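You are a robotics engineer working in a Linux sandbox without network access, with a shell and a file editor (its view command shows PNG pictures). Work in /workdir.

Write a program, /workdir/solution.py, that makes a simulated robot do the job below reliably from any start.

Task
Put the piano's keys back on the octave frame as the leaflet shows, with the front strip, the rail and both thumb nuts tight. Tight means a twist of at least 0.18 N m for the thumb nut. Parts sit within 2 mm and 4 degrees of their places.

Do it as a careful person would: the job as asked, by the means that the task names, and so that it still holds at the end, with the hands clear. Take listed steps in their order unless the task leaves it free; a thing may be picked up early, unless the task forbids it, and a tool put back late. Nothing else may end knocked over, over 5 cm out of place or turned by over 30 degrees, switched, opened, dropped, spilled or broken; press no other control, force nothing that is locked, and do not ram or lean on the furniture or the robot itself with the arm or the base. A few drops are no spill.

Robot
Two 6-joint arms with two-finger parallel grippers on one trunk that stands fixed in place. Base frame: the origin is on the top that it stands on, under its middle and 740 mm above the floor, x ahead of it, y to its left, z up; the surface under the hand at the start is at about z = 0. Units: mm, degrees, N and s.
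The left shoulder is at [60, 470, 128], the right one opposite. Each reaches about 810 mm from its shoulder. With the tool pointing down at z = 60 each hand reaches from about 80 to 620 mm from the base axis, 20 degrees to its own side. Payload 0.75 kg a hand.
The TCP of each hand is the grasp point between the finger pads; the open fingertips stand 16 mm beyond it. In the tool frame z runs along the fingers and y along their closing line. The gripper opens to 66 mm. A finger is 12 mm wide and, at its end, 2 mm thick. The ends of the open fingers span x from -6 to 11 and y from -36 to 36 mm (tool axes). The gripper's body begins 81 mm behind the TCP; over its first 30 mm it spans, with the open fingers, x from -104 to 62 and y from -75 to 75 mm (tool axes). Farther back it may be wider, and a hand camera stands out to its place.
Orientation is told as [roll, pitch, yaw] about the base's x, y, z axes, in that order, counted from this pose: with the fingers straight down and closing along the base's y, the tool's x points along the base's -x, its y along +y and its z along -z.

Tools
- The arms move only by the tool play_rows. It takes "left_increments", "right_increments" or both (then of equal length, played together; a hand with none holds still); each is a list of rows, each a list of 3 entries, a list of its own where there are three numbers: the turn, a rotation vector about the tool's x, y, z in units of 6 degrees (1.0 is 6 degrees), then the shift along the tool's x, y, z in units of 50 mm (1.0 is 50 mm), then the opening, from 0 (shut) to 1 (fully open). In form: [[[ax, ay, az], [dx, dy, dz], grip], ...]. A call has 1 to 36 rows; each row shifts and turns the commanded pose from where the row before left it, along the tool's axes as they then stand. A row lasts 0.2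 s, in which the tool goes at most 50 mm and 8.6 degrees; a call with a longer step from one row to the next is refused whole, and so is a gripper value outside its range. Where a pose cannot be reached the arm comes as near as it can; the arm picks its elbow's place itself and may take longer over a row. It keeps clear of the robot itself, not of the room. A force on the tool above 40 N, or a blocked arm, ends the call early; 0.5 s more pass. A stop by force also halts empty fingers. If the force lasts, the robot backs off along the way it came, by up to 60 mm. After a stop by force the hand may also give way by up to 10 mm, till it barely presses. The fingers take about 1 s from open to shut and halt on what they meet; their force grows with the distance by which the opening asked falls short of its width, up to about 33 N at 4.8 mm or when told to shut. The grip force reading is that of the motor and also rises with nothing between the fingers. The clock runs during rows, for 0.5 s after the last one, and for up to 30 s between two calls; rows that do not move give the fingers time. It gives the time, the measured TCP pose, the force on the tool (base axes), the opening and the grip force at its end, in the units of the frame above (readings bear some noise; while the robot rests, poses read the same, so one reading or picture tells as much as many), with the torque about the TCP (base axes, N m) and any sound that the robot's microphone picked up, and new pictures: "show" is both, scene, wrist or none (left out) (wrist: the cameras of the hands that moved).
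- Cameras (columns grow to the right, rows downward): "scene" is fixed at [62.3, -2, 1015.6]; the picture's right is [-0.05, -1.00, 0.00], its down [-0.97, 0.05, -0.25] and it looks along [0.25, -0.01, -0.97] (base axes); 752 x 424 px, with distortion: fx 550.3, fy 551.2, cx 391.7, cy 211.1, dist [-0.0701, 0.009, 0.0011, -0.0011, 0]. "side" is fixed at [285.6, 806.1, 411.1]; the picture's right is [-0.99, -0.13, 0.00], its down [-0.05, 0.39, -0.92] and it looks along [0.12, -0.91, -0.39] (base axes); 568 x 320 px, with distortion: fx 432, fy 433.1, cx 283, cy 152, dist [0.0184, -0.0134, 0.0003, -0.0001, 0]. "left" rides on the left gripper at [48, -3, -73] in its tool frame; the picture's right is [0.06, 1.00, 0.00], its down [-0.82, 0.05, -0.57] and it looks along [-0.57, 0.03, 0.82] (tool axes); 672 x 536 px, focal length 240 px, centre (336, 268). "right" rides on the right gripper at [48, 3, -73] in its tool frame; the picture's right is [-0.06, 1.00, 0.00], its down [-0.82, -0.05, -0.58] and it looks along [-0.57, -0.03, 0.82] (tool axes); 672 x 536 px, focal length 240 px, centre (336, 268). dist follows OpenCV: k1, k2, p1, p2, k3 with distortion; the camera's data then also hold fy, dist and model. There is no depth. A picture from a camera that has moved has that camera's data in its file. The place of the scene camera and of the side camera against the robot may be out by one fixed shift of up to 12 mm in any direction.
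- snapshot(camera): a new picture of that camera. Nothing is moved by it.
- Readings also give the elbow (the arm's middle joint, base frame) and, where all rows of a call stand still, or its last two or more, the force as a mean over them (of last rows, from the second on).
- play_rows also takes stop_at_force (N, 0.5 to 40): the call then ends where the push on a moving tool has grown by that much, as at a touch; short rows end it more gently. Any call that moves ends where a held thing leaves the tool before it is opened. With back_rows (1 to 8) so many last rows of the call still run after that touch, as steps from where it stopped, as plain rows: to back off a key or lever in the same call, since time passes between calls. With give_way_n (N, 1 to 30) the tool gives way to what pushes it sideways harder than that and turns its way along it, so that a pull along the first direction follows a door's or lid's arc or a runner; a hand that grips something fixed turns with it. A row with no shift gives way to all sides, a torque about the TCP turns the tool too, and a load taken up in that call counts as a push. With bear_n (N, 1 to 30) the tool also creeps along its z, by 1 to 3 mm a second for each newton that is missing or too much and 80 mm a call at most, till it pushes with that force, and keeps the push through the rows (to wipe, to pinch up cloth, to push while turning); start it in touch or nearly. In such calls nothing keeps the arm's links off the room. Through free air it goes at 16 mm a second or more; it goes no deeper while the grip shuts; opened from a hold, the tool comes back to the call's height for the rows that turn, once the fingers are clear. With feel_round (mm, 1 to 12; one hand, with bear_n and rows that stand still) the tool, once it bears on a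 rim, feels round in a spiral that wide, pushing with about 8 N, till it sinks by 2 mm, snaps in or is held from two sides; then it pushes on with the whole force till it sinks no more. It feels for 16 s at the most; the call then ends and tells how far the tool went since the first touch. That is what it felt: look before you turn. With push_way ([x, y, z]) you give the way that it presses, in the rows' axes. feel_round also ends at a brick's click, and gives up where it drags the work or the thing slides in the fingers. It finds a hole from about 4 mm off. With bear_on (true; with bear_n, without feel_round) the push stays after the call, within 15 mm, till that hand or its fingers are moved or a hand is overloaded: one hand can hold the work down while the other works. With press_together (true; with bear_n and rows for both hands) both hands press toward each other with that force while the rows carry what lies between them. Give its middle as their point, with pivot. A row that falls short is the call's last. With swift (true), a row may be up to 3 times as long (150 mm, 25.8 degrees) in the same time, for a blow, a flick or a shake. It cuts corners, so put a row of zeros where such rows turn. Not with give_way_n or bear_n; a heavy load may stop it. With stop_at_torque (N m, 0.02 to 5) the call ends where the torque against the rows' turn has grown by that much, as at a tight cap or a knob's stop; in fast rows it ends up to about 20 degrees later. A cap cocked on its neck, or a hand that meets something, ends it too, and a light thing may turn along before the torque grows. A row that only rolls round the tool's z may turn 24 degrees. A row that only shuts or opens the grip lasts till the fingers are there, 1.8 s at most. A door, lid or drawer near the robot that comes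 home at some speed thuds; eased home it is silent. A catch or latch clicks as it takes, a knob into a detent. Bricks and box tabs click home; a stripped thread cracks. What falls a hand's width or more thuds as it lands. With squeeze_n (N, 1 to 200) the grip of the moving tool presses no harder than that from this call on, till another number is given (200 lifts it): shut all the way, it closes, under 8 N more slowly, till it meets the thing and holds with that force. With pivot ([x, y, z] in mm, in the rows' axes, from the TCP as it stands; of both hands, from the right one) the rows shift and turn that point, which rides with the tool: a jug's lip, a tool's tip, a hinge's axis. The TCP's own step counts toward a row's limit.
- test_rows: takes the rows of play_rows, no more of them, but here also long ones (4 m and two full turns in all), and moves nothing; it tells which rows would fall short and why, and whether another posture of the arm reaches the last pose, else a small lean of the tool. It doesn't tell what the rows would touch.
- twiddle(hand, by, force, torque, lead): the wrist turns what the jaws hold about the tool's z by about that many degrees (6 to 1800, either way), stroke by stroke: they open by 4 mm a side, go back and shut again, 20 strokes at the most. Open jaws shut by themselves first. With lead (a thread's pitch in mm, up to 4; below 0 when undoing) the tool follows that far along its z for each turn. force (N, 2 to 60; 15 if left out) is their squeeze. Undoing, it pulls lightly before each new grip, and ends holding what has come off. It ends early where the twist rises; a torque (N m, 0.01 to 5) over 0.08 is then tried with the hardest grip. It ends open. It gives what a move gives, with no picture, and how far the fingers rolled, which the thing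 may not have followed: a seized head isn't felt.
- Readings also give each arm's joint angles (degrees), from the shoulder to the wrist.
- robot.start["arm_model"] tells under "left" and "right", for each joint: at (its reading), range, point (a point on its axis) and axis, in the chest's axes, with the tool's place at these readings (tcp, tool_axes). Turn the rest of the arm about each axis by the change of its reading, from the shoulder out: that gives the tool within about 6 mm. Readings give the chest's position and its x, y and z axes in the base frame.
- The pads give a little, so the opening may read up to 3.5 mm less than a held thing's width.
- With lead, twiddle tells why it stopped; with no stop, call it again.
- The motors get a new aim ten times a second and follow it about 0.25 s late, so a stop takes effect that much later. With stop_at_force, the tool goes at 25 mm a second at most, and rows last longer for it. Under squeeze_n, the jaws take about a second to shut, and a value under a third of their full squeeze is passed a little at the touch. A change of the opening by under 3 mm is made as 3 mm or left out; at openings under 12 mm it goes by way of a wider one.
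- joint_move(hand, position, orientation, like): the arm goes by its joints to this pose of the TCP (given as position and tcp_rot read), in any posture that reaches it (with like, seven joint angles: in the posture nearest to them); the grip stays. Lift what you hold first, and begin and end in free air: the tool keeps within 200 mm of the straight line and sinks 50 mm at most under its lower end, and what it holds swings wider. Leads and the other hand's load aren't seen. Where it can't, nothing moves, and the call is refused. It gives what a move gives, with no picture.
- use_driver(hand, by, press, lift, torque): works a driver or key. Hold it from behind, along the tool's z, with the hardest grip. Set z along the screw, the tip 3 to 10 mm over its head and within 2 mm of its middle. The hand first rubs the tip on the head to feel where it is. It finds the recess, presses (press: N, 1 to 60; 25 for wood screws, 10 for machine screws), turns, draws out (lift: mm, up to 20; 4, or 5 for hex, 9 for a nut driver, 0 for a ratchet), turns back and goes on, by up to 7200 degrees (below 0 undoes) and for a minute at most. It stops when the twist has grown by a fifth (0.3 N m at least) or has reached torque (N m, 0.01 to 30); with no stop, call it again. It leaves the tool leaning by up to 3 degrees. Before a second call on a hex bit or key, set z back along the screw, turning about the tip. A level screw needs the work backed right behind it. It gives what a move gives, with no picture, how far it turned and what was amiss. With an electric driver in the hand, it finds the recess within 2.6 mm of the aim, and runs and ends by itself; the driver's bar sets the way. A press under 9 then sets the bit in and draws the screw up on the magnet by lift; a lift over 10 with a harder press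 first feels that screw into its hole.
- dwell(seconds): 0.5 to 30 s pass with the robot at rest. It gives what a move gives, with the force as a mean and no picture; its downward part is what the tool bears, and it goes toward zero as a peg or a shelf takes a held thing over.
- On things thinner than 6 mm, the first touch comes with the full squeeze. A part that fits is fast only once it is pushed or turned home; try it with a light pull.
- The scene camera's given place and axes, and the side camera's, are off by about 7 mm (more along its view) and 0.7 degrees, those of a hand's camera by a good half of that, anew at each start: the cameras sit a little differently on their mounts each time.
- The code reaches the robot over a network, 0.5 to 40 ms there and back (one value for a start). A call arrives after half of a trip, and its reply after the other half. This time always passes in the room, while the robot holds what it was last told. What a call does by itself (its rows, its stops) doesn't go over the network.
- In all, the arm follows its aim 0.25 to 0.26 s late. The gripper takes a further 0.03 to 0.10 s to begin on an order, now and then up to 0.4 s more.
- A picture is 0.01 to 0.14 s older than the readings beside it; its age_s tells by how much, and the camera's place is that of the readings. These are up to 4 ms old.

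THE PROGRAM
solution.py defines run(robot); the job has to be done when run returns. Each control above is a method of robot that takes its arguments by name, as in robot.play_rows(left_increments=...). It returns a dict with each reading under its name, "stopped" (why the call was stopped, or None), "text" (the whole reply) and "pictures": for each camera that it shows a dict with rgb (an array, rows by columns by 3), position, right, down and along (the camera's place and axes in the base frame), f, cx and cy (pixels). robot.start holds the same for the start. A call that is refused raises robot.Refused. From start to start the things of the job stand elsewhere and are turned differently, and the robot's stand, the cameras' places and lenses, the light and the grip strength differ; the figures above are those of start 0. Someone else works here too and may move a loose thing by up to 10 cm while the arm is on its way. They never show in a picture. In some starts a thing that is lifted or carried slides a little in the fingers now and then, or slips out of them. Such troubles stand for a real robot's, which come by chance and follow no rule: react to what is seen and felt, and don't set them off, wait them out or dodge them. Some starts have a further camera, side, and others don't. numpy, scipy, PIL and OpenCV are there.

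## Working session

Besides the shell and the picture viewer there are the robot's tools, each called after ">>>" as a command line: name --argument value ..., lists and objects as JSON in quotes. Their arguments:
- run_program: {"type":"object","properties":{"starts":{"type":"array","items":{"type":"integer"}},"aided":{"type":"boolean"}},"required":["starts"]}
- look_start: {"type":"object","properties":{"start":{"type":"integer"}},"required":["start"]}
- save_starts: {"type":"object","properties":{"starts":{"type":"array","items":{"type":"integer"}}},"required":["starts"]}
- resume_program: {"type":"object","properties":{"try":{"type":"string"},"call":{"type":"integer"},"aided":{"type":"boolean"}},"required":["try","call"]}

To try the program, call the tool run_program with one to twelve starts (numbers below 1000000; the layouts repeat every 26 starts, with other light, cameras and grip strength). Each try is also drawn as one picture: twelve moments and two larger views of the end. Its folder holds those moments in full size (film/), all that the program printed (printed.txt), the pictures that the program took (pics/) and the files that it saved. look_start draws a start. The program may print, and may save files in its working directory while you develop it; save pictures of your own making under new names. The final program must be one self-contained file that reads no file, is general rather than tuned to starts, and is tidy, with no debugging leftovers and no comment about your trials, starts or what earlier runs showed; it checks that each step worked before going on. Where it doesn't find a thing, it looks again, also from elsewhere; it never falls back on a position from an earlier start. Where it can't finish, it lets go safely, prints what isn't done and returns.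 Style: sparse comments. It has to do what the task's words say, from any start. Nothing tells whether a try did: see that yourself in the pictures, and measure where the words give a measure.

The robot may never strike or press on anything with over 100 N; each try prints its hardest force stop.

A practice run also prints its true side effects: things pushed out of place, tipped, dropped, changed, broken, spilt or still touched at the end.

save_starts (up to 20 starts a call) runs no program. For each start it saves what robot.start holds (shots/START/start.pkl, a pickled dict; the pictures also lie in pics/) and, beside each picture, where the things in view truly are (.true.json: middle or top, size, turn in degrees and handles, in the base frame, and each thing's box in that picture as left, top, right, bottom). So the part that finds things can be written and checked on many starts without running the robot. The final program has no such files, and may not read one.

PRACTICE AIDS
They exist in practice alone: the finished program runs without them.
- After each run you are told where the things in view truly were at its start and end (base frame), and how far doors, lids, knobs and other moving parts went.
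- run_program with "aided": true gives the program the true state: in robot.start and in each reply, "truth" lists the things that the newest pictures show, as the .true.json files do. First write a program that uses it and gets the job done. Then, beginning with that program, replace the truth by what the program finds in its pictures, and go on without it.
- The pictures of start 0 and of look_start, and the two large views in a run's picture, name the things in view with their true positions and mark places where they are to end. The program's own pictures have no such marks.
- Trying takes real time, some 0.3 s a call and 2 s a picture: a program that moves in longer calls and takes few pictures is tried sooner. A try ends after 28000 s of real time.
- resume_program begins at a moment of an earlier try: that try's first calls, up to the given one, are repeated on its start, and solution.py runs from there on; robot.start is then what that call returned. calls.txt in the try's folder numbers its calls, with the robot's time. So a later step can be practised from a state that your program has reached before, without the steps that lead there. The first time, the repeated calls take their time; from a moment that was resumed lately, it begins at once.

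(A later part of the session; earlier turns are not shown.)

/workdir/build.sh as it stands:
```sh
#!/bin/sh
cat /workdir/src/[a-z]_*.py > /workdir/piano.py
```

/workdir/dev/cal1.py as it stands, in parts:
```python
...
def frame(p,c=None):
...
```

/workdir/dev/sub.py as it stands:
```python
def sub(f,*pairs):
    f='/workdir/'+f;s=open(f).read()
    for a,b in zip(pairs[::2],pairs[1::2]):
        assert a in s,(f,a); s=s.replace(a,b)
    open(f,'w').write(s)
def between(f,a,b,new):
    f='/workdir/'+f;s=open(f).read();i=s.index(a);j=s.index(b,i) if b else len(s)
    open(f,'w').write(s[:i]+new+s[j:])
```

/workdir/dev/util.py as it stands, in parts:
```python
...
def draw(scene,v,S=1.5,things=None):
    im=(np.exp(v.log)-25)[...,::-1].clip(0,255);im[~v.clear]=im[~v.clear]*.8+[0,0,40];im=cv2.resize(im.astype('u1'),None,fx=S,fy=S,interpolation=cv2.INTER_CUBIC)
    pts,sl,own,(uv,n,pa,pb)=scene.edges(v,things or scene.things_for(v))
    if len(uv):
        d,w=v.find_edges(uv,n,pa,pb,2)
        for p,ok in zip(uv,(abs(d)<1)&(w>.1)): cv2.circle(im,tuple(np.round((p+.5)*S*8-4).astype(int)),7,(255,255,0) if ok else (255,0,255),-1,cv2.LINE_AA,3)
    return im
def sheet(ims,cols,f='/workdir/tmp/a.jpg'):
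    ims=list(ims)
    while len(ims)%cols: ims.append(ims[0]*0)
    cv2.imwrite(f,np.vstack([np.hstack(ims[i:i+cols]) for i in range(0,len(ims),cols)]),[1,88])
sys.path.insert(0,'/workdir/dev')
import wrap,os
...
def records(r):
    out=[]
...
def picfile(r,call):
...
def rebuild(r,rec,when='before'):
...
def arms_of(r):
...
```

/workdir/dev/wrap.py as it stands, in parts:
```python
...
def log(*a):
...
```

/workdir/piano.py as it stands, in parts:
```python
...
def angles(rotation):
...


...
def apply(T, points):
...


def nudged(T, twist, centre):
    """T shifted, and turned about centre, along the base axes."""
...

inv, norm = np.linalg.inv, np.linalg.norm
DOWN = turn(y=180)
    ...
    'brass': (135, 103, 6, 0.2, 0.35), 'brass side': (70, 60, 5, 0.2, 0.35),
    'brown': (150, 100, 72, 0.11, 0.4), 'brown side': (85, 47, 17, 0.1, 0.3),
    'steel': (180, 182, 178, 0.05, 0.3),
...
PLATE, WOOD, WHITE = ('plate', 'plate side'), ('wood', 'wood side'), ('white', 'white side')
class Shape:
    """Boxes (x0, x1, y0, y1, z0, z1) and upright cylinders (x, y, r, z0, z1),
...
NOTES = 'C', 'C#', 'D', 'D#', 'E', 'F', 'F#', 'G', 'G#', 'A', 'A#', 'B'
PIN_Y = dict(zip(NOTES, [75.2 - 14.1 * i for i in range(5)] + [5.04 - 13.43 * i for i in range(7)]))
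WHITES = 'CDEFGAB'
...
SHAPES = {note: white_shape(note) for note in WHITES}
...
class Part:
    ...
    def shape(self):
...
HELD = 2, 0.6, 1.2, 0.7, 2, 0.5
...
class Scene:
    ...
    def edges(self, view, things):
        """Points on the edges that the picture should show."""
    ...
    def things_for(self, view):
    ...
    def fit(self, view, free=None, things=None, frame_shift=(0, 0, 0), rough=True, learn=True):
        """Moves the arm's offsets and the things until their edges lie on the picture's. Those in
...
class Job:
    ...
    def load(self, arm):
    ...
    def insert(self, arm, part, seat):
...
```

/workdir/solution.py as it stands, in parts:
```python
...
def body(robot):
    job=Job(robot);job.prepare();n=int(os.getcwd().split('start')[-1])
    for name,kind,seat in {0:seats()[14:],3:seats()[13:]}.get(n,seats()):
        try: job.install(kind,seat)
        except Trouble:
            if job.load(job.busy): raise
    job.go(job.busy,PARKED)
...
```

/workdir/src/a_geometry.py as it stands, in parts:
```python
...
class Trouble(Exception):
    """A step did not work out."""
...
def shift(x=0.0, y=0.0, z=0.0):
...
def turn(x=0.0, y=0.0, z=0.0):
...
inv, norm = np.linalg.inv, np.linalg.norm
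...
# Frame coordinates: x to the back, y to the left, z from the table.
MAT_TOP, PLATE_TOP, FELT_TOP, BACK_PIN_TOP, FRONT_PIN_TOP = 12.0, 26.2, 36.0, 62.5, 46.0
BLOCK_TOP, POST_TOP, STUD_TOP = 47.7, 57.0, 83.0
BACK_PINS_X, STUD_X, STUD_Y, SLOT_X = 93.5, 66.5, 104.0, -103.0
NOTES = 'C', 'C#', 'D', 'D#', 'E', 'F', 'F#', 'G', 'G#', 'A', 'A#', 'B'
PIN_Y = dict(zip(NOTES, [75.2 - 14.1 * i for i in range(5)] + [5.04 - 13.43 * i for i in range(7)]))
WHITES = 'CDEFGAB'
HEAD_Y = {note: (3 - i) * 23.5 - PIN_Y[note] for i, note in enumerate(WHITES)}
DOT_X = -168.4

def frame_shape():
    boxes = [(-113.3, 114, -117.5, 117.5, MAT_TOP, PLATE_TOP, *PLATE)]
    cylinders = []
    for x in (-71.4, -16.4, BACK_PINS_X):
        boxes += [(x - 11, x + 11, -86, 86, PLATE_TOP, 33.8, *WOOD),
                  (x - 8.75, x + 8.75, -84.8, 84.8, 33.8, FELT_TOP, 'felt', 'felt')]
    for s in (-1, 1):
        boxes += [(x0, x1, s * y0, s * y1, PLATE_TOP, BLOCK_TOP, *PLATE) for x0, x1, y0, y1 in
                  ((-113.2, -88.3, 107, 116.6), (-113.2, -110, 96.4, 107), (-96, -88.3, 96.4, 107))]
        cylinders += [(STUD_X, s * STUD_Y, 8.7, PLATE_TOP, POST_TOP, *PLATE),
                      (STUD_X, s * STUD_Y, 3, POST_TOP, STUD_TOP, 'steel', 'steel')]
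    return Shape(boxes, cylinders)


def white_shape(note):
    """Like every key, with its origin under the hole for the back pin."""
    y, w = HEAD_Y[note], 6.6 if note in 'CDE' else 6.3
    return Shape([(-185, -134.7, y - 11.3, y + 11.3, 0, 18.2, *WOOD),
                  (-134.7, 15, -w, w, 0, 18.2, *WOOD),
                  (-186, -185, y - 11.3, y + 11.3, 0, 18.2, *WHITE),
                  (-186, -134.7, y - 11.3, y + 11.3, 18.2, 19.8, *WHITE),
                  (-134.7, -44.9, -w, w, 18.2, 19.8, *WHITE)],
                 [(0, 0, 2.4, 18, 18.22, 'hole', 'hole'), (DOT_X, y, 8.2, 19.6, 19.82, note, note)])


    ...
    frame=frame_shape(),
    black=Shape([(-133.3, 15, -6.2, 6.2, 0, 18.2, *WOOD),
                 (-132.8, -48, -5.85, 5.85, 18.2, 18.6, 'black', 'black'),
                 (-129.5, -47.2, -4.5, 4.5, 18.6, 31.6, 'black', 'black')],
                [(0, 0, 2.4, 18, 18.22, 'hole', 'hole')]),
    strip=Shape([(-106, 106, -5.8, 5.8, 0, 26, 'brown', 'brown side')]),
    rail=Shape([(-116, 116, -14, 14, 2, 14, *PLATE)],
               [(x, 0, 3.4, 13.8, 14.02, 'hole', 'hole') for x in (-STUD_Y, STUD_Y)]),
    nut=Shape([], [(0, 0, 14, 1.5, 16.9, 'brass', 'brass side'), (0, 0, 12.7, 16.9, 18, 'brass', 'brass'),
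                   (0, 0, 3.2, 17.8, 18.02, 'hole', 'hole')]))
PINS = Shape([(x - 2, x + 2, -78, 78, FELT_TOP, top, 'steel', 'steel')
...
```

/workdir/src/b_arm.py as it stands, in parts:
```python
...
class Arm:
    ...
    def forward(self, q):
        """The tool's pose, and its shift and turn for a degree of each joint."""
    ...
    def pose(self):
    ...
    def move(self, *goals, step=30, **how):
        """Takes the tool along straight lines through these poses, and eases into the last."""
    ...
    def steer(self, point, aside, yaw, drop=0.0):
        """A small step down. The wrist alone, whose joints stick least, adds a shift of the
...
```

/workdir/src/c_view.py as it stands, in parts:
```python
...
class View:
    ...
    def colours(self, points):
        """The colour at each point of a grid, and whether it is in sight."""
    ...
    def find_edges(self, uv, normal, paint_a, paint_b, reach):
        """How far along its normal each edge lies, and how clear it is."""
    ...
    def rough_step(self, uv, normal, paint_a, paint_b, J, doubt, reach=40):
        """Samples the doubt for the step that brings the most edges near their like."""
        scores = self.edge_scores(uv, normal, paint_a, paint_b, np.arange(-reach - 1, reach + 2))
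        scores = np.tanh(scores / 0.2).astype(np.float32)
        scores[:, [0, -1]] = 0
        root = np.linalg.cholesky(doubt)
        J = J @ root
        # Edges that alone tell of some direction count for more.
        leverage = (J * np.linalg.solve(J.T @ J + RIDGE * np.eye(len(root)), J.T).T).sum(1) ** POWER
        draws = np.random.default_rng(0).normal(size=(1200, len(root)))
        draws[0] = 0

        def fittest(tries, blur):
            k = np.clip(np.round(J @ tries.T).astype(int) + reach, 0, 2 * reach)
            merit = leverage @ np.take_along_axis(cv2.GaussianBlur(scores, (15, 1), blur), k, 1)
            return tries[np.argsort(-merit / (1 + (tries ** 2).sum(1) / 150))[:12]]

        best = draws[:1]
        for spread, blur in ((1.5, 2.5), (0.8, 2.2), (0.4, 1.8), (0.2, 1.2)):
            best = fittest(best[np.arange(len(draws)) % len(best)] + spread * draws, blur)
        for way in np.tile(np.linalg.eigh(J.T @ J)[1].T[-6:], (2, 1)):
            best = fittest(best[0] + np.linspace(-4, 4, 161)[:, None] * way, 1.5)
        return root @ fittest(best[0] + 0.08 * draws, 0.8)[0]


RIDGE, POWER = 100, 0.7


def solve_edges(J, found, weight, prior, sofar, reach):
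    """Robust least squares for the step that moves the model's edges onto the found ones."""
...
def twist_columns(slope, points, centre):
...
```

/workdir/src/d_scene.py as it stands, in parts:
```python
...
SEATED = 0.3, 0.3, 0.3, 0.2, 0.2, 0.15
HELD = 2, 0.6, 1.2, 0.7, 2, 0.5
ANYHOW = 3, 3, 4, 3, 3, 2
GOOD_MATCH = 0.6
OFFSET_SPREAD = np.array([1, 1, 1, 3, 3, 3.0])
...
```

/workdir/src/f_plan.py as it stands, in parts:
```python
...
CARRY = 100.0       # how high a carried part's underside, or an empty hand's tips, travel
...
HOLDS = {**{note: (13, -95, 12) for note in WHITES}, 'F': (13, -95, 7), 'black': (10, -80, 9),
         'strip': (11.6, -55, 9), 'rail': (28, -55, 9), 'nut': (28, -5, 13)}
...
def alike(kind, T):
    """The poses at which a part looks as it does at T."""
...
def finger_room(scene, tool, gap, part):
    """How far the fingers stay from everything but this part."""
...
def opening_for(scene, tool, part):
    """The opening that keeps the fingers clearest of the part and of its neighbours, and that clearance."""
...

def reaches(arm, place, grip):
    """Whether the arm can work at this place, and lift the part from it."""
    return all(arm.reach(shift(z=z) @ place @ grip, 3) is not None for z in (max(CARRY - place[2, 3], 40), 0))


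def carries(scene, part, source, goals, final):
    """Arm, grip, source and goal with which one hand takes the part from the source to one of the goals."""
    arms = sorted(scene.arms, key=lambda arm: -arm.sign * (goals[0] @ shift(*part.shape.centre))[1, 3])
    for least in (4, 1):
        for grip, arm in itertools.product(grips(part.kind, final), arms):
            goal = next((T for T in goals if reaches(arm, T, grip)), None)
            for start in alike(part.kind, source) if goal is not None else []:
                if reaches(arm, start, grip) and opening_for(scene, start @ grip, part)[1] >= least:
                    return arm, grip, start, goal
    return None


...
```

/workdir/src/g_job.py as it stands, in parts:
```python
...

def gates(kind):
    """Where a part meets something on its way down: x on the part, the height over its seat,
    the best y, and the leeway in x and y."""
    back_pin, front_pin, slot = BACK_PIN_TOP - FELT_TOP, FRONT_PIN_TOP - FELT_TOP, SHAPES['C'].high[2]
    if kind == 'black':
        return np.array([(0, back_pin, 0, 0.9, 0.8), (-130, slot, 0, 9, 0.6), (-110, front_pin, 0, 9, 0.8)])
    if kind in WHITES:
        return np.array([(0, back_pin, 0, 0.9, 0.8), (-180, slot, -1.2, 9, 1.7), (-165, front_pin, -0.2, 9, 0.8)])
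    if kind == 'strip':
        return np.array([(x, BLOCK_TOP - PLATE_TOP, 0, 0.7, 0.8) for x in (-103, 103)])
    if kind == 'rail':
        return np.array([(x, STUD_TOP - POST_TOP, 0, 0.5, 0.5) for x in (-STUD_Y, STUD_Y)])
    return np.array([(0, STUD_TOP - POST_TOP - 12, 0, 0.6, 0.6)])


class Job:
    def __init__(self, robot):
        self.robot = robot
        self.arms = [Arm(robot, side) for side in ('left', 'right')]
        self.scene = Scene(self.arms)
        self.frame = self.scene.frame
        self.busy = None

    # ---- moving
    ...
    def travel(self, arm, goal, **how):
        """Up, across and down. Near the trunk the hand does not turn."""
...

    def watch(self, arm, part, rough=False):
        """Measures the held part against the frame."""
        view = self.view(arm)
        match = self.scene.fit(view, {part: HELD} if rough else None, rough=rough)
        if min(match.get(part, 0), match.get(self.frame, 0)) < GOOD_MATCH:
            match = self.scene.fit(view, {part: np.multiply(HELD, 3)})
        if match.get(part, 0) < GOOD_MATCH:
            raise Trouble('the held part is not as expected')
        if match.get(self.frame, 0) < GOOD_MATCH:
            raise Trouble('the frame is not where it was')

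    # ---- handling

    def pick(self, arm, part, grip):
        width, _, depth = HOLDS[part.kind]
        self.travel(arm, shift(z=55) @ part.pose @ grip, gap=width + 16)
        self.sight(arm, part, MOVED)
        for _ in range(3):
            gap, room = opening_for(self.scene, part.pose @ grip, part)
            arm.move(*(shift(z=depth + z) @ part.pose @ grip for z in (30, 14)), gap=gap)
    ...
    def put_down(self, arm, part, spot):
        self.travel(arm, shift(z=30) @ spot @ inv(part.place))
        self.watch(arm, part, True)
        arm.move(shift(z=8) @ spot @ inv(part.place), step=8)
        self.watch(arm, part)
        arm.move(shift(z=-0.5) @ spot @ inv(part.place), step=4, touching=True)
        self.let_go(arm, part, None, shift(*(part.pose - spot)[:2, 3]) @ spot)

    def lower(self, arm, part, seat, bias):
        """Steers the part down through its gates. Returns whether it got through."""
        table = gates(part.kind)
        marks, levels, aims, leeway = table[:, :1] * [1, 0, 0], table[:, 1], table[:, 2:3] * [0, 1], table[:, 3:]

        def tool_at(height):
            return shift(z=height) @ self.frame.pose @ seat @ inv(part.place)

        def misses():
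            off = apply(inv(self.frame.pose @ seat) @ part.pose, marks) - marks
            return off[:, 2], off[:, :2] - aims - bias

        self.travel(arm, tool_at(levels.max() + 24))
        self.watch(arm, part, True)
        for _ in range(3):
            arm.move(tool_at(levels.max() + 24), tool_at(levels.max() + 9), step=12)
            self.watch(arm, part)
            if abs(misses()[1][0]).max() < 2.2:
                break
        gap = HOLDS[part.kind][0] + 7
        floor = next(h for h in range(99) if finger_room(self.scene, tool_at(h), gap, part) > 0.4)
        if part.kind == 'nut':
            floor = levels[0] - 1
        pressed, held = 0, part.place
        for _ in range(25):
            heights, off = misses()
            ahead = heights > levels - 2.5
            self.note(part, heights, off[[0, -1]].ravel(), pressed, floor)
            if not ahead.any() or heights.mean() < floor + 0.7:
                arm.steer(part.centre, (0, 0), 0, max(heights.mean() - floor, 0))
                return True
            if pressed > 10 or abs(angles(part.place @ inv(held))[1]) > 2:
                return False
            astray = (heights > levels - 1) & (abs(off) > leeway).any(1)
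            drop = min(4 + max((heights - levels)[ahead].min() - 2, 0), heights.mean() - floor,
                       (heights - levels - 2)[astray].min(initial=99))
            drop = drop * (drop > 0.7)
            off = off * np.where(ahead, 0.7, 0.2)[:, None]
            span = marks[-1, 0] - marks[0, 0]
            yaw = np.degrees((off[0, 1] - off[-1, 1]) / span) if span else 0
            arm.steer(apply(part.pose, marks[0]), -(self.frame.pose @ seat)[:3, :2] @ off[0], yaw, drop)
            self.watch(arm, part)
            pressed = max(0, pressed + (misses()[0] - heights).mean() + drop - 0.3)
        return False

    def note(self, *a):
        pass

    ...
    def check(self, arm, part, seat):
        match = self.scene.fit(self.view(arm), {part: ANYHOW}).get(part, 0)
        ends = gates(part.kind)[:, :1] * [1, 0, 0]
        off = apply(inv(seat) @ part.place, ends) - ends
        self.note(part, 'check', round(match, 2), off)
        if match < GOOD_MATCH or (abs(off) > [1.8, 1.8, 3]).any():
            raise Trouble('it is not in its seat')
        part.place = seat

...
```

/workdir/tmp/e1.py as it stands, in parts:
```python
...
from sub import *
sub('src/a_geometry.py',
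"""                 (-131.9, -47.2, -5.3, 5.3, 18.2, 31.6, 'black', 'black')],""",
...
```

View /workdir/tmp/a.png

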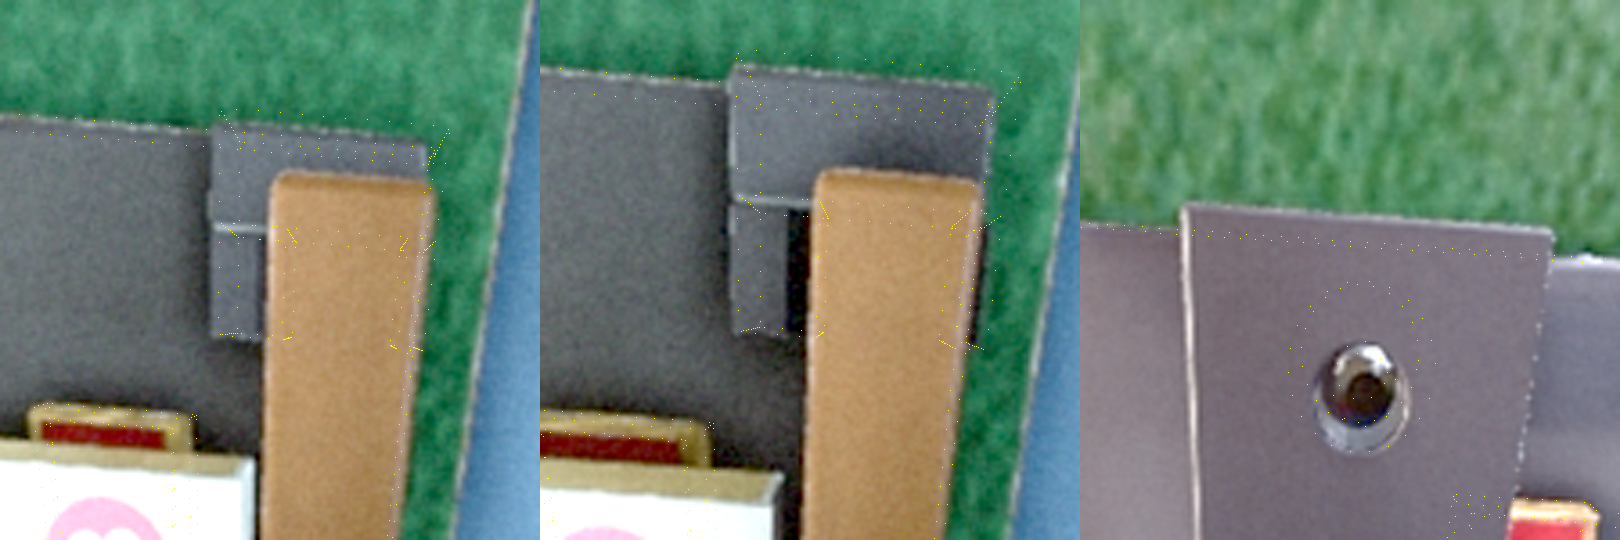

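```bash
cd /workdir; cat > dev/ba.py <<'EOF'
from util import *
from scipy.spatial import cKDTree
P0=dict(px0=-113.3,px1=114,py=117.5,pz=26.2,r0=-71.4,r1=-16.4,r2=93.5,wx=11,wy=86,wz=33.8,fx=8.75,fy=84.8,fz=36,
 bo=116.6,bi=107,bw=96.4,bx0=-113.2,bx1=-110,bx2=-96,bx3=-88.3,bz=47.7,sx=66.5,sy=104,pr=8.7,ptop=57,sr=3,stop=83,
 kb=15,kc=-44.9,ks=-134.7,kf=-186,kh=11.3,w1=6.6,w2=6.3,kz=18.2,kt=19.8,hr=2.4,dx=-168.4,dr=8.2,lip=.3,seatx=93.5,seatz=36,y0=75.2,d0=14.1,y1=5.04,d1=13.43,
 bf=-133.3,bwid=6.2,tb=-132.8,tw=5.85,tf=-129.5,te=-47.2,tt=4.5,tz=31.6,sl=106,sw=5.8,sh=26,rl=116,rw=14,rz=14,rh=104,rr=3.4)
if os.path.exists('tmp/ba.json'): P1=json.load(open('tmp/ba.json'))
else: P1={}
N=list(P0);p0=np.array([P0[k] for k in N],float);p=np.array([P1.get(k,P0[k]) for k in N],float)
def model(p):
    g=types.SimpleNamespace(**dict(zip(N,p)));S={}
    B=[(g.px0,g.px1,-g.py,g.py,12,g.pz,*PLATE)];C=[]
    for x in(g.r0,g.r1,g.r2): B+=[(x-g.wx,x+g.wx,-g.wy,g.wy,g.pz,g.wz,*WOOD),(x-g.fx,x+g.fx,-g.fy,g.fy,g.wz,g.fz,'felt','felt')]
    for s in(-1,1):
        B+=[(a,b,s*c,s*d,g.pz,g.bz,*PLATE) for a,b,c,d in((g.bx0,g.bx3,g.bi,g.bo),(g.bx0,g.bx1,g.bw,g.bi),(g.bx2,g.bx3,g.bw,g.bi))]
        C+=[(g.sx,s*g.sy,g.pr,g.pz,g.ptop,*PLATE),(g.sx,s*g.sy,g.sr,g.ptop,g.stop,'steel','steel')]
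    S['frame']=Shape(B,C);Y=dict(zip(NOTES,[g.y0-g.d0*i for i in range(5)]+[g.y1-g.d1*i for i in range(7)]))
    for i,n in enumerate(WHITES):
        y,w=(3-i)*23.5-Y[n],g.w1 if n in 'CDE' else g.w2
        S[n]=Shape([(g.kf+1.5,g.ks,y-g.kh,y+g.kh,0,g.kz,*WOOD),(g.ks,g.kb,-w,w,0,g.kz,*WOOD),(g.kf+g.lip,g.kf+1.5,y-g.kh,y+g.kh,0,g.kz,*WHITE),
          (g.kf,g.ks,y-g.kh,y+g.kh,g.kz,g.kt,*WHITE),(g.ks,g.kc,-w,w,g.kz,g.kt,*WHITE)],[(0,0,g.hr,g.kz-.2,g.kz+.02,'hole','hole'),(g.dx,y,g.dr,g.kt-.2,g.kt+.02,n,n)])
    S['black']=Shape([(g.bf,g.kb,-g.bwid,g.bwid,0,g.kz,*WOOD),(g.tb,g.te-.8,-g.tw,g.tw,g.kz,g.kz+.4,'black','black'),(g.tf,g.te,-g.tt,g.tt,g.kz+.4,g.tz,'black','black')],[(0,0,g.hr,g.kz-.2,g.kz+.02,'hole','hole')])
    S['strip']=Shape([(-g.sl,g.sl,-g.sw,g.sw,0,g.sh,'brown','brown side')])
    S['rail']=Shape([(-g.rl,g.rl,-g.rw,g.rw,2,g.rz,*PLATE)],[(x,0,g.rr,g.rz-.2,g.rz+.02,'hole','hole') for x in(-g.rh,g.rh)])
    S['nut']=SHAPES['nut']
    return S,{n:np.array([g.seatx,Y[n],g.seatz]) for n in NOTES}
V=[]
for r,every in eval(sys.argv[1]):
    rs=[x for x in records(r) if x['match'].get(-1,0)>.6]
    odd=[x for x in rs if any(c in('left','right') and k in('strip','rail') for k,_,c in x['after']['parts'])]
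    for x in rs[::every]+odd[::2]:
        sc,v,ps=rebuild(r,x,'after');v.log=v.log.astype('f2');v.light=v.light.astype('f2');th=[t for t in sc.things_for(v) if x['match'].get(-1 if t is sc.frame else ps.index(t),1)>.5]
        for t in th:
            t.note=min(NOTES,key=lambda n:abs(PIN_Y[n]-t.place[1,3])) if t.carrier is sc.frame and t.kind in(*WHITES,'black') else None
        V.append((sc,v,th,v.T.copy(),[t.pose.copy() for t in th],np.zeros(6*len(th)),[t.carrier for t in th]))
        for t in th: t.carrier=None
print(len(V))
for reach in eval(sys.argv[2]):
    p=p+1e-3*np.random.rand(len(p));S,seat=model(p);SHAPES.update(S);D={k:[] for k in S};DS={k:[] for k in seat}
    for i in range(len(p)):
        q=p.copy();q[i]+=1e-6;S2,s2=model(q)
        for k in S: D[k].append((S2[k].points-S[k].points)/1e-6)
        for k in seat: DS[k].append((s2[k]-seat[k])/1e-6)
    D={k:np.stack(d,2) for k,d in D.items()};DS={k:np.array(d).T for k,d in DS.items()};tree={k:cKDTree(s.points) for k,s in S.items()}
    H=np.zeros((len(p),)*2);b=np.zeros(len(p));good=tot=0
    for sc,v,th,T0,poses,x,car in V:
        v.log,v.light=v.log.astype('f4'),v.light.astype('f4');F=poses[0]
        sp=np.ravel([(5,5,5,2,2,2)]+[(3,3,.15,.1,.1,2) if c is None else (.3,.3,.2,.3,.15,.15) if c is sc.frame else (3,3,3,2,2,2) for c in car[1:]]);Pn=np.diag(sp**-2.)
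        for it in range(3):
            v.T=nudged(T0,x[:6],T0[:3,3])
            for i,t in enumerate(th):
                T=F@pose(seat[t.note]) if t.note else poses[i];t.place=nudged(T,x[6*i:6*i+6],apply(T,t.shape.centre)) if i else T
            pts,sl,own,e=sc.edges(v,th);d,w=v.find_edges(*e,reach);J=np.zeros((len(pts),len(x)));G=np.zeros((len(pts),len(p)))
            J[:,:6]=-twist_columns(sl,pts,v.T[:3,3])
            for i,t in enumerate(th):
                k=own==i
                if i: J[k,6*i:6*i+6]=twist_columns(sl[k],pts[k],t.centre)
                if it==2 and k.any():
                    loc=sl[k]@t.pose[:3,:3];G[k]=np.einsum('na,nap->np',loc,D[t.kind][tree[t.kind].query(apply(inv(t.pose),pts[k]))[1]])+(loc@DS[t.note] if t.note else 0)
            st,_,ok=solve_edges(J,d,w,Pn,x,min(reach,3));x+=st
        r=d-J@st;w=w/(1+(r/(reach/2.5))**2)**2/1.44;A=J.T@(J*w[:,None])+Pn;Bm=J.T@(G*w[:,None]);K=np.linalg.solve(A,Bm)
        H+=G.T@(G*w[:,None])-Bm.T@K;b+=G.T@(w*r)-K.T@(J.T@(w*r)-Pn@x);good+=ok.sum();tot+=len(ok)
        v.log,v.light=v.log.astype('f2'),v.light.astype('f2')
    pr=np.eye(len(p))*len(V)/30/.5**2;C=inv(H+pr);p=p+C@(b-pr@(p-p0));print(reach,round(good/tot,4),flush=True)
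json.dump(dict(zip(N,p)),open('tmp/ba.json','w'))
print(' '.join(f'{k}={a:.2f}({a-c:+.1f})' for k,a,c in zip(N,p,p0)))
EOF
rm -f tmp/ba.json; time timeout 570 python dev/ba.py "[('019_1',5),('019_3',5),('017_13',8),('019_13',4),('019_0',4),('017_10',8)]" "[5,5,4,3,2.5,2]"
```

```text
82
5 0.8699
5 0.8844
4 0.888
3 0.8923
2.5 0.8949
2 0.8972
px0=-113.09(+0.2) px1=113.97(-0.0) py=117.75(+0.3) pz=25.69(-0.5) r0=-71.51(-0.1) r1=-16.54(-0.1) r2=93.35(-0.2) wx=10.92(-0.1) wy=85.75(-0.2) wz=34.19(+0.4) fx=8.76(+0.0) fy=84.71(-0.1) fz=36.26(+0.3) bo=115.80(-0.8) bi=106.66(-0.3) bw=96.43(+0.0) bx0=-112.63(+0.6) bx1=-110.04(-0.0) bx2=-95.61(+0.4) bx3=-88.45(-0.2) bz=47.92(+0.2) sx=66.30(-0.2) sy=103.90(-0.1) pr=8.51(-0.2) ptop=57.05(+0.1) sr=2.67(-0.3) stop=82.71(-0.3) kb=15.03(+0.0) kc=-45.00(-0.1) ks=-134.58(+0.1) kf=-186.35(-0.4) kh=11.27(-0.0) w1=6.61(+0.0) w2=6.29(-0.0) kz=18.29(+0.1) kt=19.85(+0.1) hr=2.22(-0.2) dx=-168.69(-0.3) dr=8.34(+0.1) lip=0.56(+0.3) seatx=93.04(-0.5) seatz=36.22(+0.2) y0=75.19(-0.0) d0=14.09(-0.0) y1=5.00(-0.0) d1=13.41(-0.0) bf=-132.98(+0.3) bwid=6.23(+0.0) tb=-132.57(+0.2) tw=5.62(-0.2) tf=-129.75(-0.3) te=-46.84(+0.4) tt=4.38(-0.1) tz=31.26(-0.3) sl=106.00(-0.0) sw=5.84(+0.0) sh=25.80(-0.2) rl=115.79(-0.2) rw=13.99(-0.0) rz=14.15(+0.1) rh=104.46(+0.5) rr=3.05(-0.4)
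real	3m18.950s
user	4m37.:00s
sys	0m7.070s
```

```bash
cd /workdir; sed -i 's|len(V)/30/.5\*\*2|len(V)/30/1.2**2|' dev/ba.py; time timeout 570 python dev/ba.py "[('019_1',4),('019_3',4),('017_13',7),('017_1',9),('019_13',4),('019_0',4),('017_10',6),('017_0',4)]" "[4,4,3,2.5,2,2]"
```

```text
113
4 0.8918
4 0.8926
3 0.8929
2.5 0.8946
2 0.896
2 0.8935
px0=-113.06(+0.2) px1=113.92(-0.1) py=117.67(+0.2) pz=25.63(-0.6) r0=-71.44(-0.0) r1=-16.50(-0.1) r2=93.32(-0.2) wx=10.92(-0.1) wy=85.72(-0.3) wz=34.20(+0.4) fx=8.76(+0.0) fy=84.70(-0.1) fz=36.23(+0.2) bo=115.74(-0.9) bi=106.48(-0.5) bw=96.37(-0.0) bx0=-112.35(+0.8) bx1=-110.01(-0.0) bx2=-95.51(+0.5) bx3=-88.33(-0.0) bz=47.83(+0.1) sx=66.24(-0.3) sy=104.00(+0.0) pr=8.44(-0.3) ptop=56.95(-0.0) sr=2.75(-0.3) stop=82.20(-0.8) kb=15.02(+0.0) kc=-44.91(-0.0) ks=-134.46(+0.2) kf=-186.20(-0.2) kh=11.27(-0.0) w1=6.63(+0.0) w2=6.30(+0.0) kz=18.29(+0.1) kt=19.81(+0.0) hr=2.20(-0.2) dx=-168.55(-0.1) dr=8.34(+0.1) lip=0.51(+0.2) seatx=93.01(-0.5) seatz=36.19(+0.2) y0=75.17(-0.0) d0=14.08(-0.0) y1=5.00(-0.0) d1=13.41(-0.0) bf=-132.40(+0.9) bwid=6.25(+0.0) tb=-132.39(+0.4) tw=5.40(-0.4) tf=-129.65(-0.2) te=-46.75(+0.4) tt=4.42(-0.1) tz=31.17(-0.4) sl=105.76(-0.2) sw=5.82(+0.0) sh=25.75(-0.2) rl=115.90(-0.1) rw=13.97(-0.0) rz=14.21(+0.2) rh=104.78(+0.8) rr=3.14(-0.3)
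real	2m28.330s
user	4m39.388s
sys	0m5.392s
```

```bash
cd /workdir; python - <<'EOF'
import sys;sys.path.insert(0,'/workdir/dev')
from sub import *
sub('src/a_geometry.py',
"12.0, 26.2, 36.0, 62.5, 46.0","12.0, 25.7, 36.2, 62.5, 46.0","47.7, 57.0, 83.0","47.9, 57.0, 82.5","93.5, 66.5, 104.0, -103.0","93.1, 66.3, 104.0, -102.8",
"[5.04 - 13.43 * i","[5 - 13.41 * i","DOT_X = -168.4","DOT_X = -168.6","(-113.3, 114, -117.5, 117.5,","(-113.1, 113.9, -117.7, 117.7,",
"(-71.4, -16.4, BACK_PINS_X):","(-71.45, -16.5, 93.3):","(x - 11, x + 11, -86, 86, PLATE_TOP, 33.8","(x - 10.9, x + 10.9, -85.7, 85.7, PLATE_TOP, 34.2","-84.8, 84.8, 33.8,","-84.7, 84.7, 34.2,",
"((-113.2, -88.3, 107, 116.6), (-113.2, -110, 96.4, 107), (-96, -88.3, 96.4, 107))","((-112.4, -88.3, 106.6, 115.7), (-112.4, -110, 96.4, 106.6), (-95.6, -88.3, 96.4, 106.6))",
"8.7, PLATE_TOP","8.5, PLATE_TOP","STUD_Y, 3, POST_TOP","STUD_Y, 2.8, POST_TOP",
"(-185, -134.7,","(-184.7, -134.5,","(-134.7, 15,","(-134.5, 15,","(-186, -185,","(-185.7, -184.7,","(-186, -134.7,","(-186.2, -134.5,","(-134.7, -44.9","(-134.5, -44.9","(0, 0, 2.4, 18,","(0, 0, 2.25, 18,","y, 8.2, 19.6","y, 8.3, 19.6",
"(-133.3, 15, -6.2","(-132.7, 15, -6.2","(-132.8, -48, -5.85, 5.85","(-132.4, -47.6, -5.5, 5.5","(-129.5, -47.2, -4.5, 4.5, 18.6, 31.6","(-129.6, -46.8, -4.4, 4.4, 18.6, 31.2",
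"(-106, 106, -5.8, 5.8, 0, 26,","(-105.8, 105.8, -5.8, 5.8, 0, 25.8,","-14, 14, 2, 14,","-14, 14, 2, 14.1,","3.4, 13.8, 14.02","3.3, 13.9, 14.12")
EOF
./build.sh; cat > tmp/z.py <<'EOF'
import sys;sys.path.insert(0,'/workdir/dev')
from util import *
c=[]
for r in('019_1','017_13','017_1','017_0','019_3','017_10'):
  A=arms_of(r)
  for x in records(r):
    if x['match'].get(-1,0)<.7: continue
    d=x['after']['arms'][x['side']=='right'];T=inv(x['after']['frame'])@A[x['side']].forward(d['q']+d['offset'])[0]@d['mount']
    for s in(-1,1):
        q=apply(inv(T),[-101,s*104,47]);uv=q[:2]/q[2]*240+[336,268]
        if q[2]>0 and 30<uv[1]<220 and 30<uv[0]<640 and not any(k=='strip' and car for k,_,car in x['after']['parts']): c.append((norm(q)*(1+norm(T[:2,3]-[-101,s*104])/150),r,x['call'],s,uv,T[:3,3]))
c.sort(key=lambda a:a[0]);ims=[];seen=[]
for d,r,call,s,uv,e in c:
    if any(r==r2 and abs(call-c2)<30 for r2,c2 in seen): continue
    seen.append((r,call));print(r,call,s,e)
    x=[x for x in records(r) if x['call']==call][-1];sc,v,ps=rebuild(r,x,'after');sc.fit(v)
    y,xx=np.mgrid[88:124:.1,-120:-80:.1];col=v.colours(apply(sc.frame.pose,np.dstack([xx,s*y,47.9+0*y])))[0];im=np.exp(col)-25;im=(255*(im/np.percentile(im,85)/1.5).clip(0,1)**.8).astype('u1')[...,::-1].copy()
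    for a in(-112.4,-110,-95.6,-88.3): im[::8,int((a+120)*10)]=(0,255,255)
    for a in(96.4,106.6,115.7): im[int((a-88)*10),::8]=(0,255,255)
    ims.append(im)
    if len(ims)==8: break
sheet(ims,4)
EOF
python tmp/z.py
```

```text
019_3 127 -1 [-61.43 -77.71 298.45]
019_3 24 -1 [-62.56 -73.71 302.53]
019_3 95 -1 [-56.67 -79.12 303.77]
017_0 12 -1 [-71.84 -92.11 370.75]
017_1 12 -1 [ -60.48 -106.27  361.82]
019_1 12 -1 [ -59.38 -104.24  364.65]
017_13 5 1 [-44.17  88.83 365.07]
017_10 5 1 [-61.75  28.02 365.86]
```

View /workdir/tmp/a.jpg

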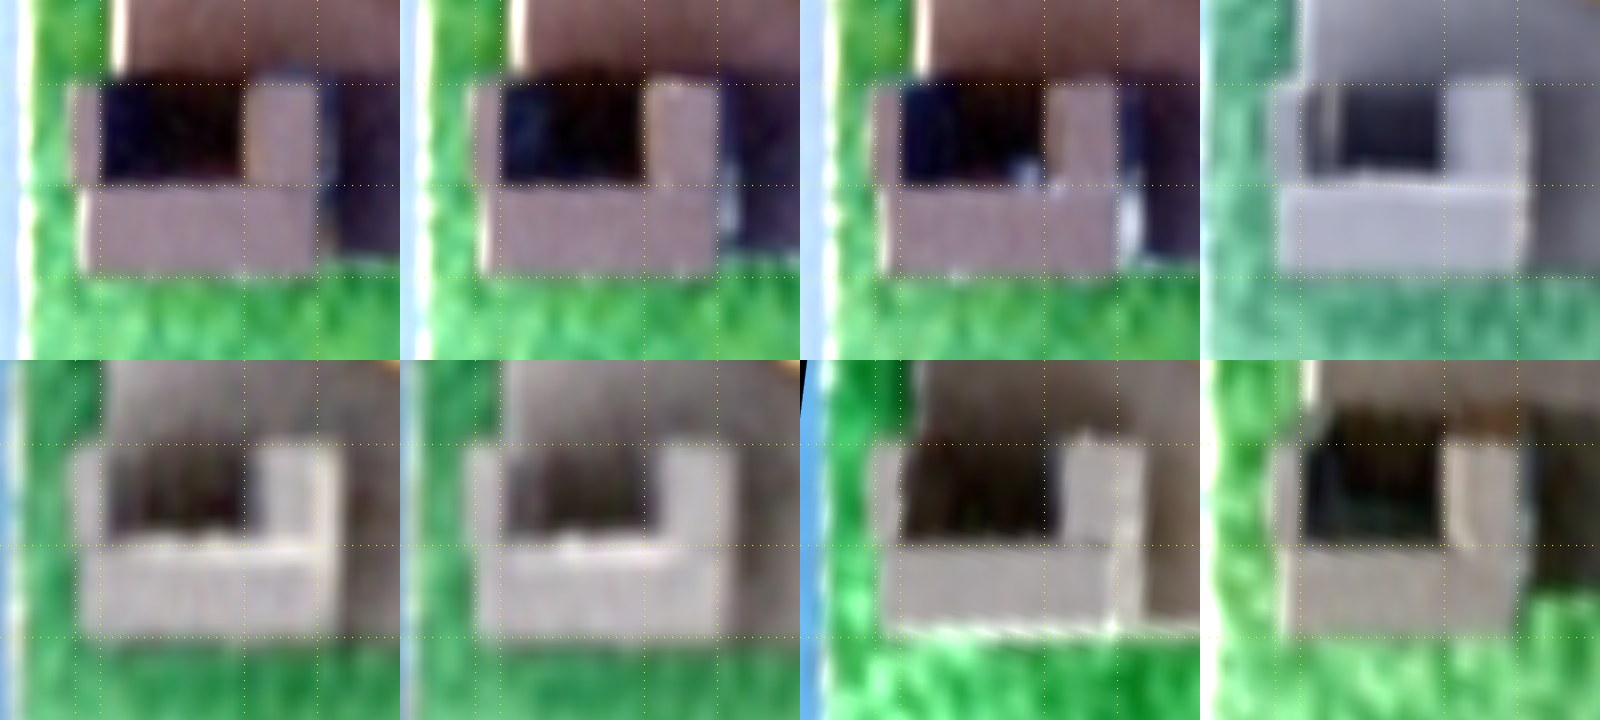

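```bash
cd /workdir; cat > tmp/z.py <<'EOF'
import sys;sys.path.insert(0,'/workdir/dev')
from util import *
ims=[];piano.GOOD_MATCH=0.3
for r,c in(('019_0',88),('019_0',90),('019_3',145),('019_3',147)):
    x=[x for x in records(r) if x['call']==c][0];sc,v,ps=rebuild(r,x);p=[p for p in ps if p.carrier is v.arm][0]
    m=sc.fit(v,{p:HELD});print(m.get(p),p.place[:3,3],angles(p.place@DOWN),v.arm.gap);ims.append(draw(sc,v,4)[800:1200,1140:1540])
sheet(ims,4)
EOF
python tmp/z.py
```

```text
0.5178082191780827 [ 0.39  0.09 20.55] [-0.01  0.20 -0.00] 27.0
0.6620278330019882 [-3.32  0.20 22.33] [-0.13 -7.27 -0.00] 27.0
0.585492227979275 [-0.22  0.05 21.33] [-0.01  0.60 -0.00] 27.0
0.709939148073022 [-3.72  0.06 22.91] [ 0.05 -6.88 -0.01] 27.0
```

View /workdir/tmp/a.jpg

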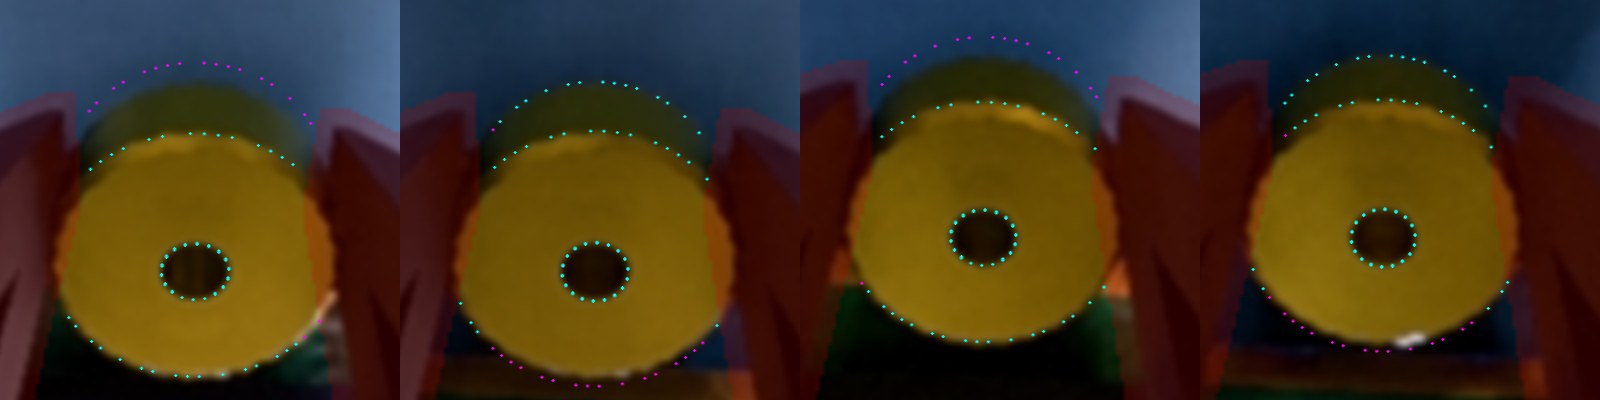

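```bash
cd /workdir; cat > tmp/z.py <<'EOF'
import sys;sys.path.insert(0,'/workdir/dev')
from util import *
c=[]
for r in('019_1','017_13','019_0','019_3'):
  A=arms_of(r)
  for x in records(r):
    d=x['after']['arms'][x['side']=='right'];T=A[x['side']].forward(d['q']+d['offset'])[0]@d['mount']
    for i,(k,P,car) in enumerate(x['after']['parts']):
        if k!='nut' or car or x['match'].get(i,0)<.5: continue
        q=apply(inv(T),P[:3,3]+[0,0,9]);uv=q[:2]/q[2]*240+[336,268];e=T[:3,3]-P[:3,3];ang=np.degrees(np.arccos(e[2]/norm(e)))
        if q[2]>0 and 30<uv[1]<500 and 30<uv[0]<640 and ang>40: c.append((norm(e)/ang,r,x['call'],uv,ang,i))
c.sort(key=lambda a:a[0]);ims=[]
for d,r,call,uv,ang,i in c[:24:3]:
    im=cv2.getRectSubPix(cv2.imread(picfile(r,call)),(60,60),tuple(uv));ims.append(cv2.resize((255*(im/200).clip(0,1)**.6).astype('u1'),None,fx=5,fy=5,interpolation=cv2.INTER_CUBIC));print(r,call,round(ang),end='; ')
sheet(ims,4)
EOF
python tmp/z.py
```

```text
019_1 146 76; 017_13 51 77; 019_1 448 68; 019_1 442 67; 
```

View /workdir/tmp/a.jpg

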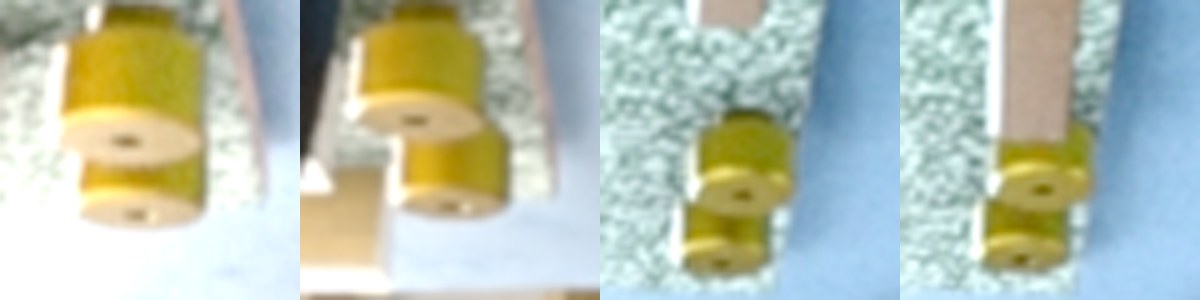

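```bash
cd /workdir; cat > tmp/e1.py <<'EOF'
import sys;sys.path.insert(0,'/workdir/dev')
from sub import *
sub('src/a_geometry.py',"""[(0, 0, 14, 1.5, 16.9, 'brass', 'brass side'), (0, 0, 12.7, 16.9, 18, 'brass', 'brass'),
                   (0, 0, 3.2""","""[(0, 0, 7.5, 0, 6.6, 'brass side', 'brass side'), (0, 0, 14, 6.6, 16.9, 'brass', 'brass side'),
                   (0, 0, 12.7, 16.9, 18, 'brass', 'brass'), (0, 0, 3.2""")
sub('src/c_view.py',"RIDGE * np.eye","100 * np.eye","** POWER","** 0.7","RIDGE, POWER = 100, 0.7\n\n\n","")
sub('src/d_scene.py',"""HELD = 2, 0.6, 1.2, 0.7, 2, 0.5
ANYHOW = 3, 3, 4, 3, 3, 2
""","""HELD = 0.3, 0.2, 0.25, 0.3, 1.5, 0.2
JUST_TAKEN = 2, 0.6, 1.2, 0.7, 2, 0.5
SLID = 6, 1.5, 4, 2, 6, 1.5
JUST_SEATED = 0.7, 0.7, 4, 2, 2, 0.3
""")
sub('src/f_plan.py',"""            goal = next((T for T in goals if reaches(arm, T, grip)), None)
            for start in alike(part.kind, source) if goal is not None else []:
                if reaches(arm, start, grip) and opening_for(scene, start @ grip, part)[1] >= least:
                    return arm, grip, start, goal
""","""            goal = next(within_reach(arm, goals, grip), None)
            for start in within_reach(arm, alike(part.kind, source), grip) if goal is not None else []:
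                if opening_for(scene, start @ grip, part)[1] >= least:
                    return arm, grip, start, goal
""")
between('src/f_plan.py',"def reaches(","def carries(",'''def within_reach(arm, places, grip):
    """The places at which the arm can work and from which it can lift, those with the least stretch first."""
    for place in sorted(places, key=lambda T: round(norm((T @ grip)[:2, 3] - arm.pivots[0, :2]) / 20)):
        if all(arm.reach(shift(z=z) @ place @ grip, 3) is not None for z in (max(CARRY - place[2, 3], 40), 0)):
            yield place


''')
between('src/g_job.py',"def gates(","class Job",'''# The strip and the rail go in with the end under the camera first.
TILTS = {'strip': 2.3, 'rail': 1.3}


def gates(kind):
    """Where a part meets something on its way down: x on the part, the height over its seat,
    the best x and y, and the leeway in x and y."""
    back_pin, front_pin, keys = BACK_PIN_TOP - FELT_TOP, FRONT_PIN_TOP - FELT_TOP, SHAPES['C'].high[2]
    slot, stud = BLOCK_TOP - PLATE_TOP, STUD_TOP - POST_TOP
    return np.array({
        'black': [(0, back_pin, 0, 0, 0.9, 0.8), (-110, front_pin, 0, 0, 9, 0.8), (-130, keys, 0, 0, 9, 0.6)],
        'white': [(0, back_pin, 0, 0, 0.9, 0.8), (-180, keys, 0, -1.2, 9, 1.7), (-165, front_pin, 0, -0.2, 9, 0.8)],
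        'strip': [(-103, slot, 3, 0, 2, 0.8), (103, slot, -0.8, 0, 1.1, 0.9)],
        'rail': [(-STUD_Y, stud, 0, 0, 0.7, 0.7), (STUD_Y, stud, 0, 0, 9, 0.7)],
        'nut': [(0, stud - 12, 0, 0, 0.6, 0.6)]}['white' if kind in WHITES else kind], float)


''')
between('src/g_job.py',"    def watch(","    # ---- handling",'''    def watch(self, arm, part, spreads=HELD):
        """Measures the held part. Returns whether the frame was made out as well."""
        view = self.view(arm)
        match = self.scene.fit(view, {part: spreads}, rough=spreads is not HELD)
        if min(match.get(part, 0), match.get(self.frame, 0)) < GOOD_MATCH:
            match = self.scene.fit(view, {part: SLID})
        if match.get(part, 0) < GOOD_MATCH:
            raise Trouble('the held part is not as expected')
        return match.get(self.frame, 0) > GOOD_MATCH

    def sight_seat(self, arm, part, spreads=HELD):
        if not self.watch(arm, part, spreads):
            raise Trouble('the frame is not where it was')

''')
sub('src/g_job.py',"""        self.travel(arm, shift(z=30) @ spot @ inv(part.place))
        self.watch(arm, part, True)""","""        self.travel(arm, shift(z=30) @ spot @ inv(part.place))
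        self.watch(arm, part, JUST_TAKEN)""","{part: ANYHOW}","{part: JUST_SEATED}","[1.8, 1.8, 3]","[2, 3, 3]")
between('src/g_job.py',"    def lower(","    def note(",'''    def lower(self, arm, part, seat, bias):
        """Steers the part down through its gates. Returns whether it got through."""
        table = gates(part.kind)
        marks, levels, aims, leeway = table[:, :1] * [1, 0, 0], table[:, 1], table[:, 2:4] + bias, table[:, 4:]
        stance = pose(marks[0]) @ shift(*aims[0]) @ turn(y=-TILTS.get(part.kind, 0)) @ pose(-marks[0])

        def tool_at(height):
            return shift(z=height) @ self.frame.pose @ seat @ stance @ inv(part.place)

        def misses():
            off = apply(inv(self.frame.pose @ seat) @ part.pose, marks) - marks
            return off[:, 2], off[:, :2] - aims

        self.travel(arm, tool_at(levels[0] + 24))
        self.sight_seat(arm, part, JUST_TAKEN)
        for _ in range(3):
            arm.move(tool_at(levels[0] + 24), tool_at(levels[0] + 9), step=12)
            self.sight_seat(arm, part)
            if abs(misses()[1][0]).max() < 2.2:
                break
        gap = HOLDS[part.kind][0] + 7
        floor = next(h for h in range(99) if finger_room(self.scene, tool_at(h), gap, part) > 0.4)
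        if part.kind == 'nut':
            floor = levels[0] - 1
        pressed, held = 0, part.place
        for _ in range(25):
            heights, off = misses()
            clearance = heights - levels
            ahead = clearance > -2.5
            self.note(part, heights, off[[0, -1]].ravel(), pressed, floor)
            if not ahead.any() or heights[0] < floor + 0.7:
                arm.steer(part.centre, (0, 0), 0, max(heights[0] - floor, 0))
                return clearance.max() < 1 or part.kind != 'strip'
            if pressed > 10 or abs(angles(part.place @ inv(held))[1]) > 2.5:
                return False
            astray = (clearance > -1) & (abs(off) > leeway).any(1)
            drop = min(4 + max(clearance[ahead].min() - 2, 0), heights[0] - floor,
                       (clearance - 2)[astray].min(initial=99))
            drop = drop * (drop > 0.7)
            along = off[np.where(ahead, clearance, 99).argmin(), 0] * (0.7 if ahead[0] or part.kind == 'strip' else 0.2)
            across = off[:, 1] * np.where(ahead, 0.7, 0.2)
            span = marks[-1, 0] - marks[0, 0]
            yaw = np.degrees((across[0] - across[-1]) / span) if span else 0
            aside = -(self.frame.pose @ seat)[:3, :2] @ [along, across[0]]
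            arm.steer(apply(part.pose, marks[0]), aside, yaw, drop)
            self.sight_seat(arm, part)
            pressed = max(0, pressed + (misses()[0] - heights)[0] + drop - 0.3)
        return False

''')
sub('src/g_job.py',"(-110, front_pin, 0, 0, 9, 0.8), (-130, keys, 0, 0, 9, 0.6)]","(-130, keys, 0, 0, 9, 0.6), (-110, front_pin, 0, 0, 9, 0.8)]")
EOF
python tmp/e1.py; ./build.sh; python tmp/z.py >/dev/null; python dev/t7.py 0 3 10 1 13 7; sed -i 's/{0:seats()\[14:\],3:seats()\[13:\]}/{0:seats()[14:],3:seats()[13:],10:seats()[12:]}/' solution.py; (timeout 500 python dev/fake.py 10 200 2>&1 | tail -4)
```

```text
0 [302.00 -34.00] C:l D:r E:l F:r G:lr>r A:lr>r B:lr>r C#:r D#:r F#:r G#:r A#:r strip:l(-55,0) rail:r(-55,0) nut:l nut:l>r 1
3 [311.00  25.00] C:l D:rr>l E:l F:r G:l A:l B:lr>r C#:rr>l D#:rr>l F#:r G#:r A#:r strip:l(-55,0) rail:l(-55,10) nut:l nut:l>r 1
10 [294.00  91.00] C:l D:rr>l E:l F:rr>l G:l A:l B:l C#:rr>l D#:rr>l F#:rr>l G#:rr>l A#:r strip:l(-55,0) rail:l(-55,0) nut:l nut:FAIL 2
1 [302.00 -30.00] C:l D:r E:l F:r G:lr>r A:lr>r B:lr>r C#:r(-92,0) D#:r F#:r G#:r A#:r strip:l(-55,0) rail:r(-55,0) nut:l nut:l>r 1
13 [266.00  24.00] C:l D:rr>l E:l F:r G:l A:l B:l C#:rr>l D#:rr>l F#:r G#:r A#:r strip:l(-55,0) rail:l(-55,0) nut:l nut:l>r 1
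7 [290.00  23.00] C:l D:rr>l E:l F:r G:l A:l B:l(-107,0) C#:rr>l D#:rr>l F#:r G#:r A#:r strip:l(-55,0) rail:l(-65,0) nut:l nut:l>r 1
ssss|strip pLc|rail spLc|nut pLTc|nut pdpLTc calls 145 t 144 real 117
seated 4 calls 145
```

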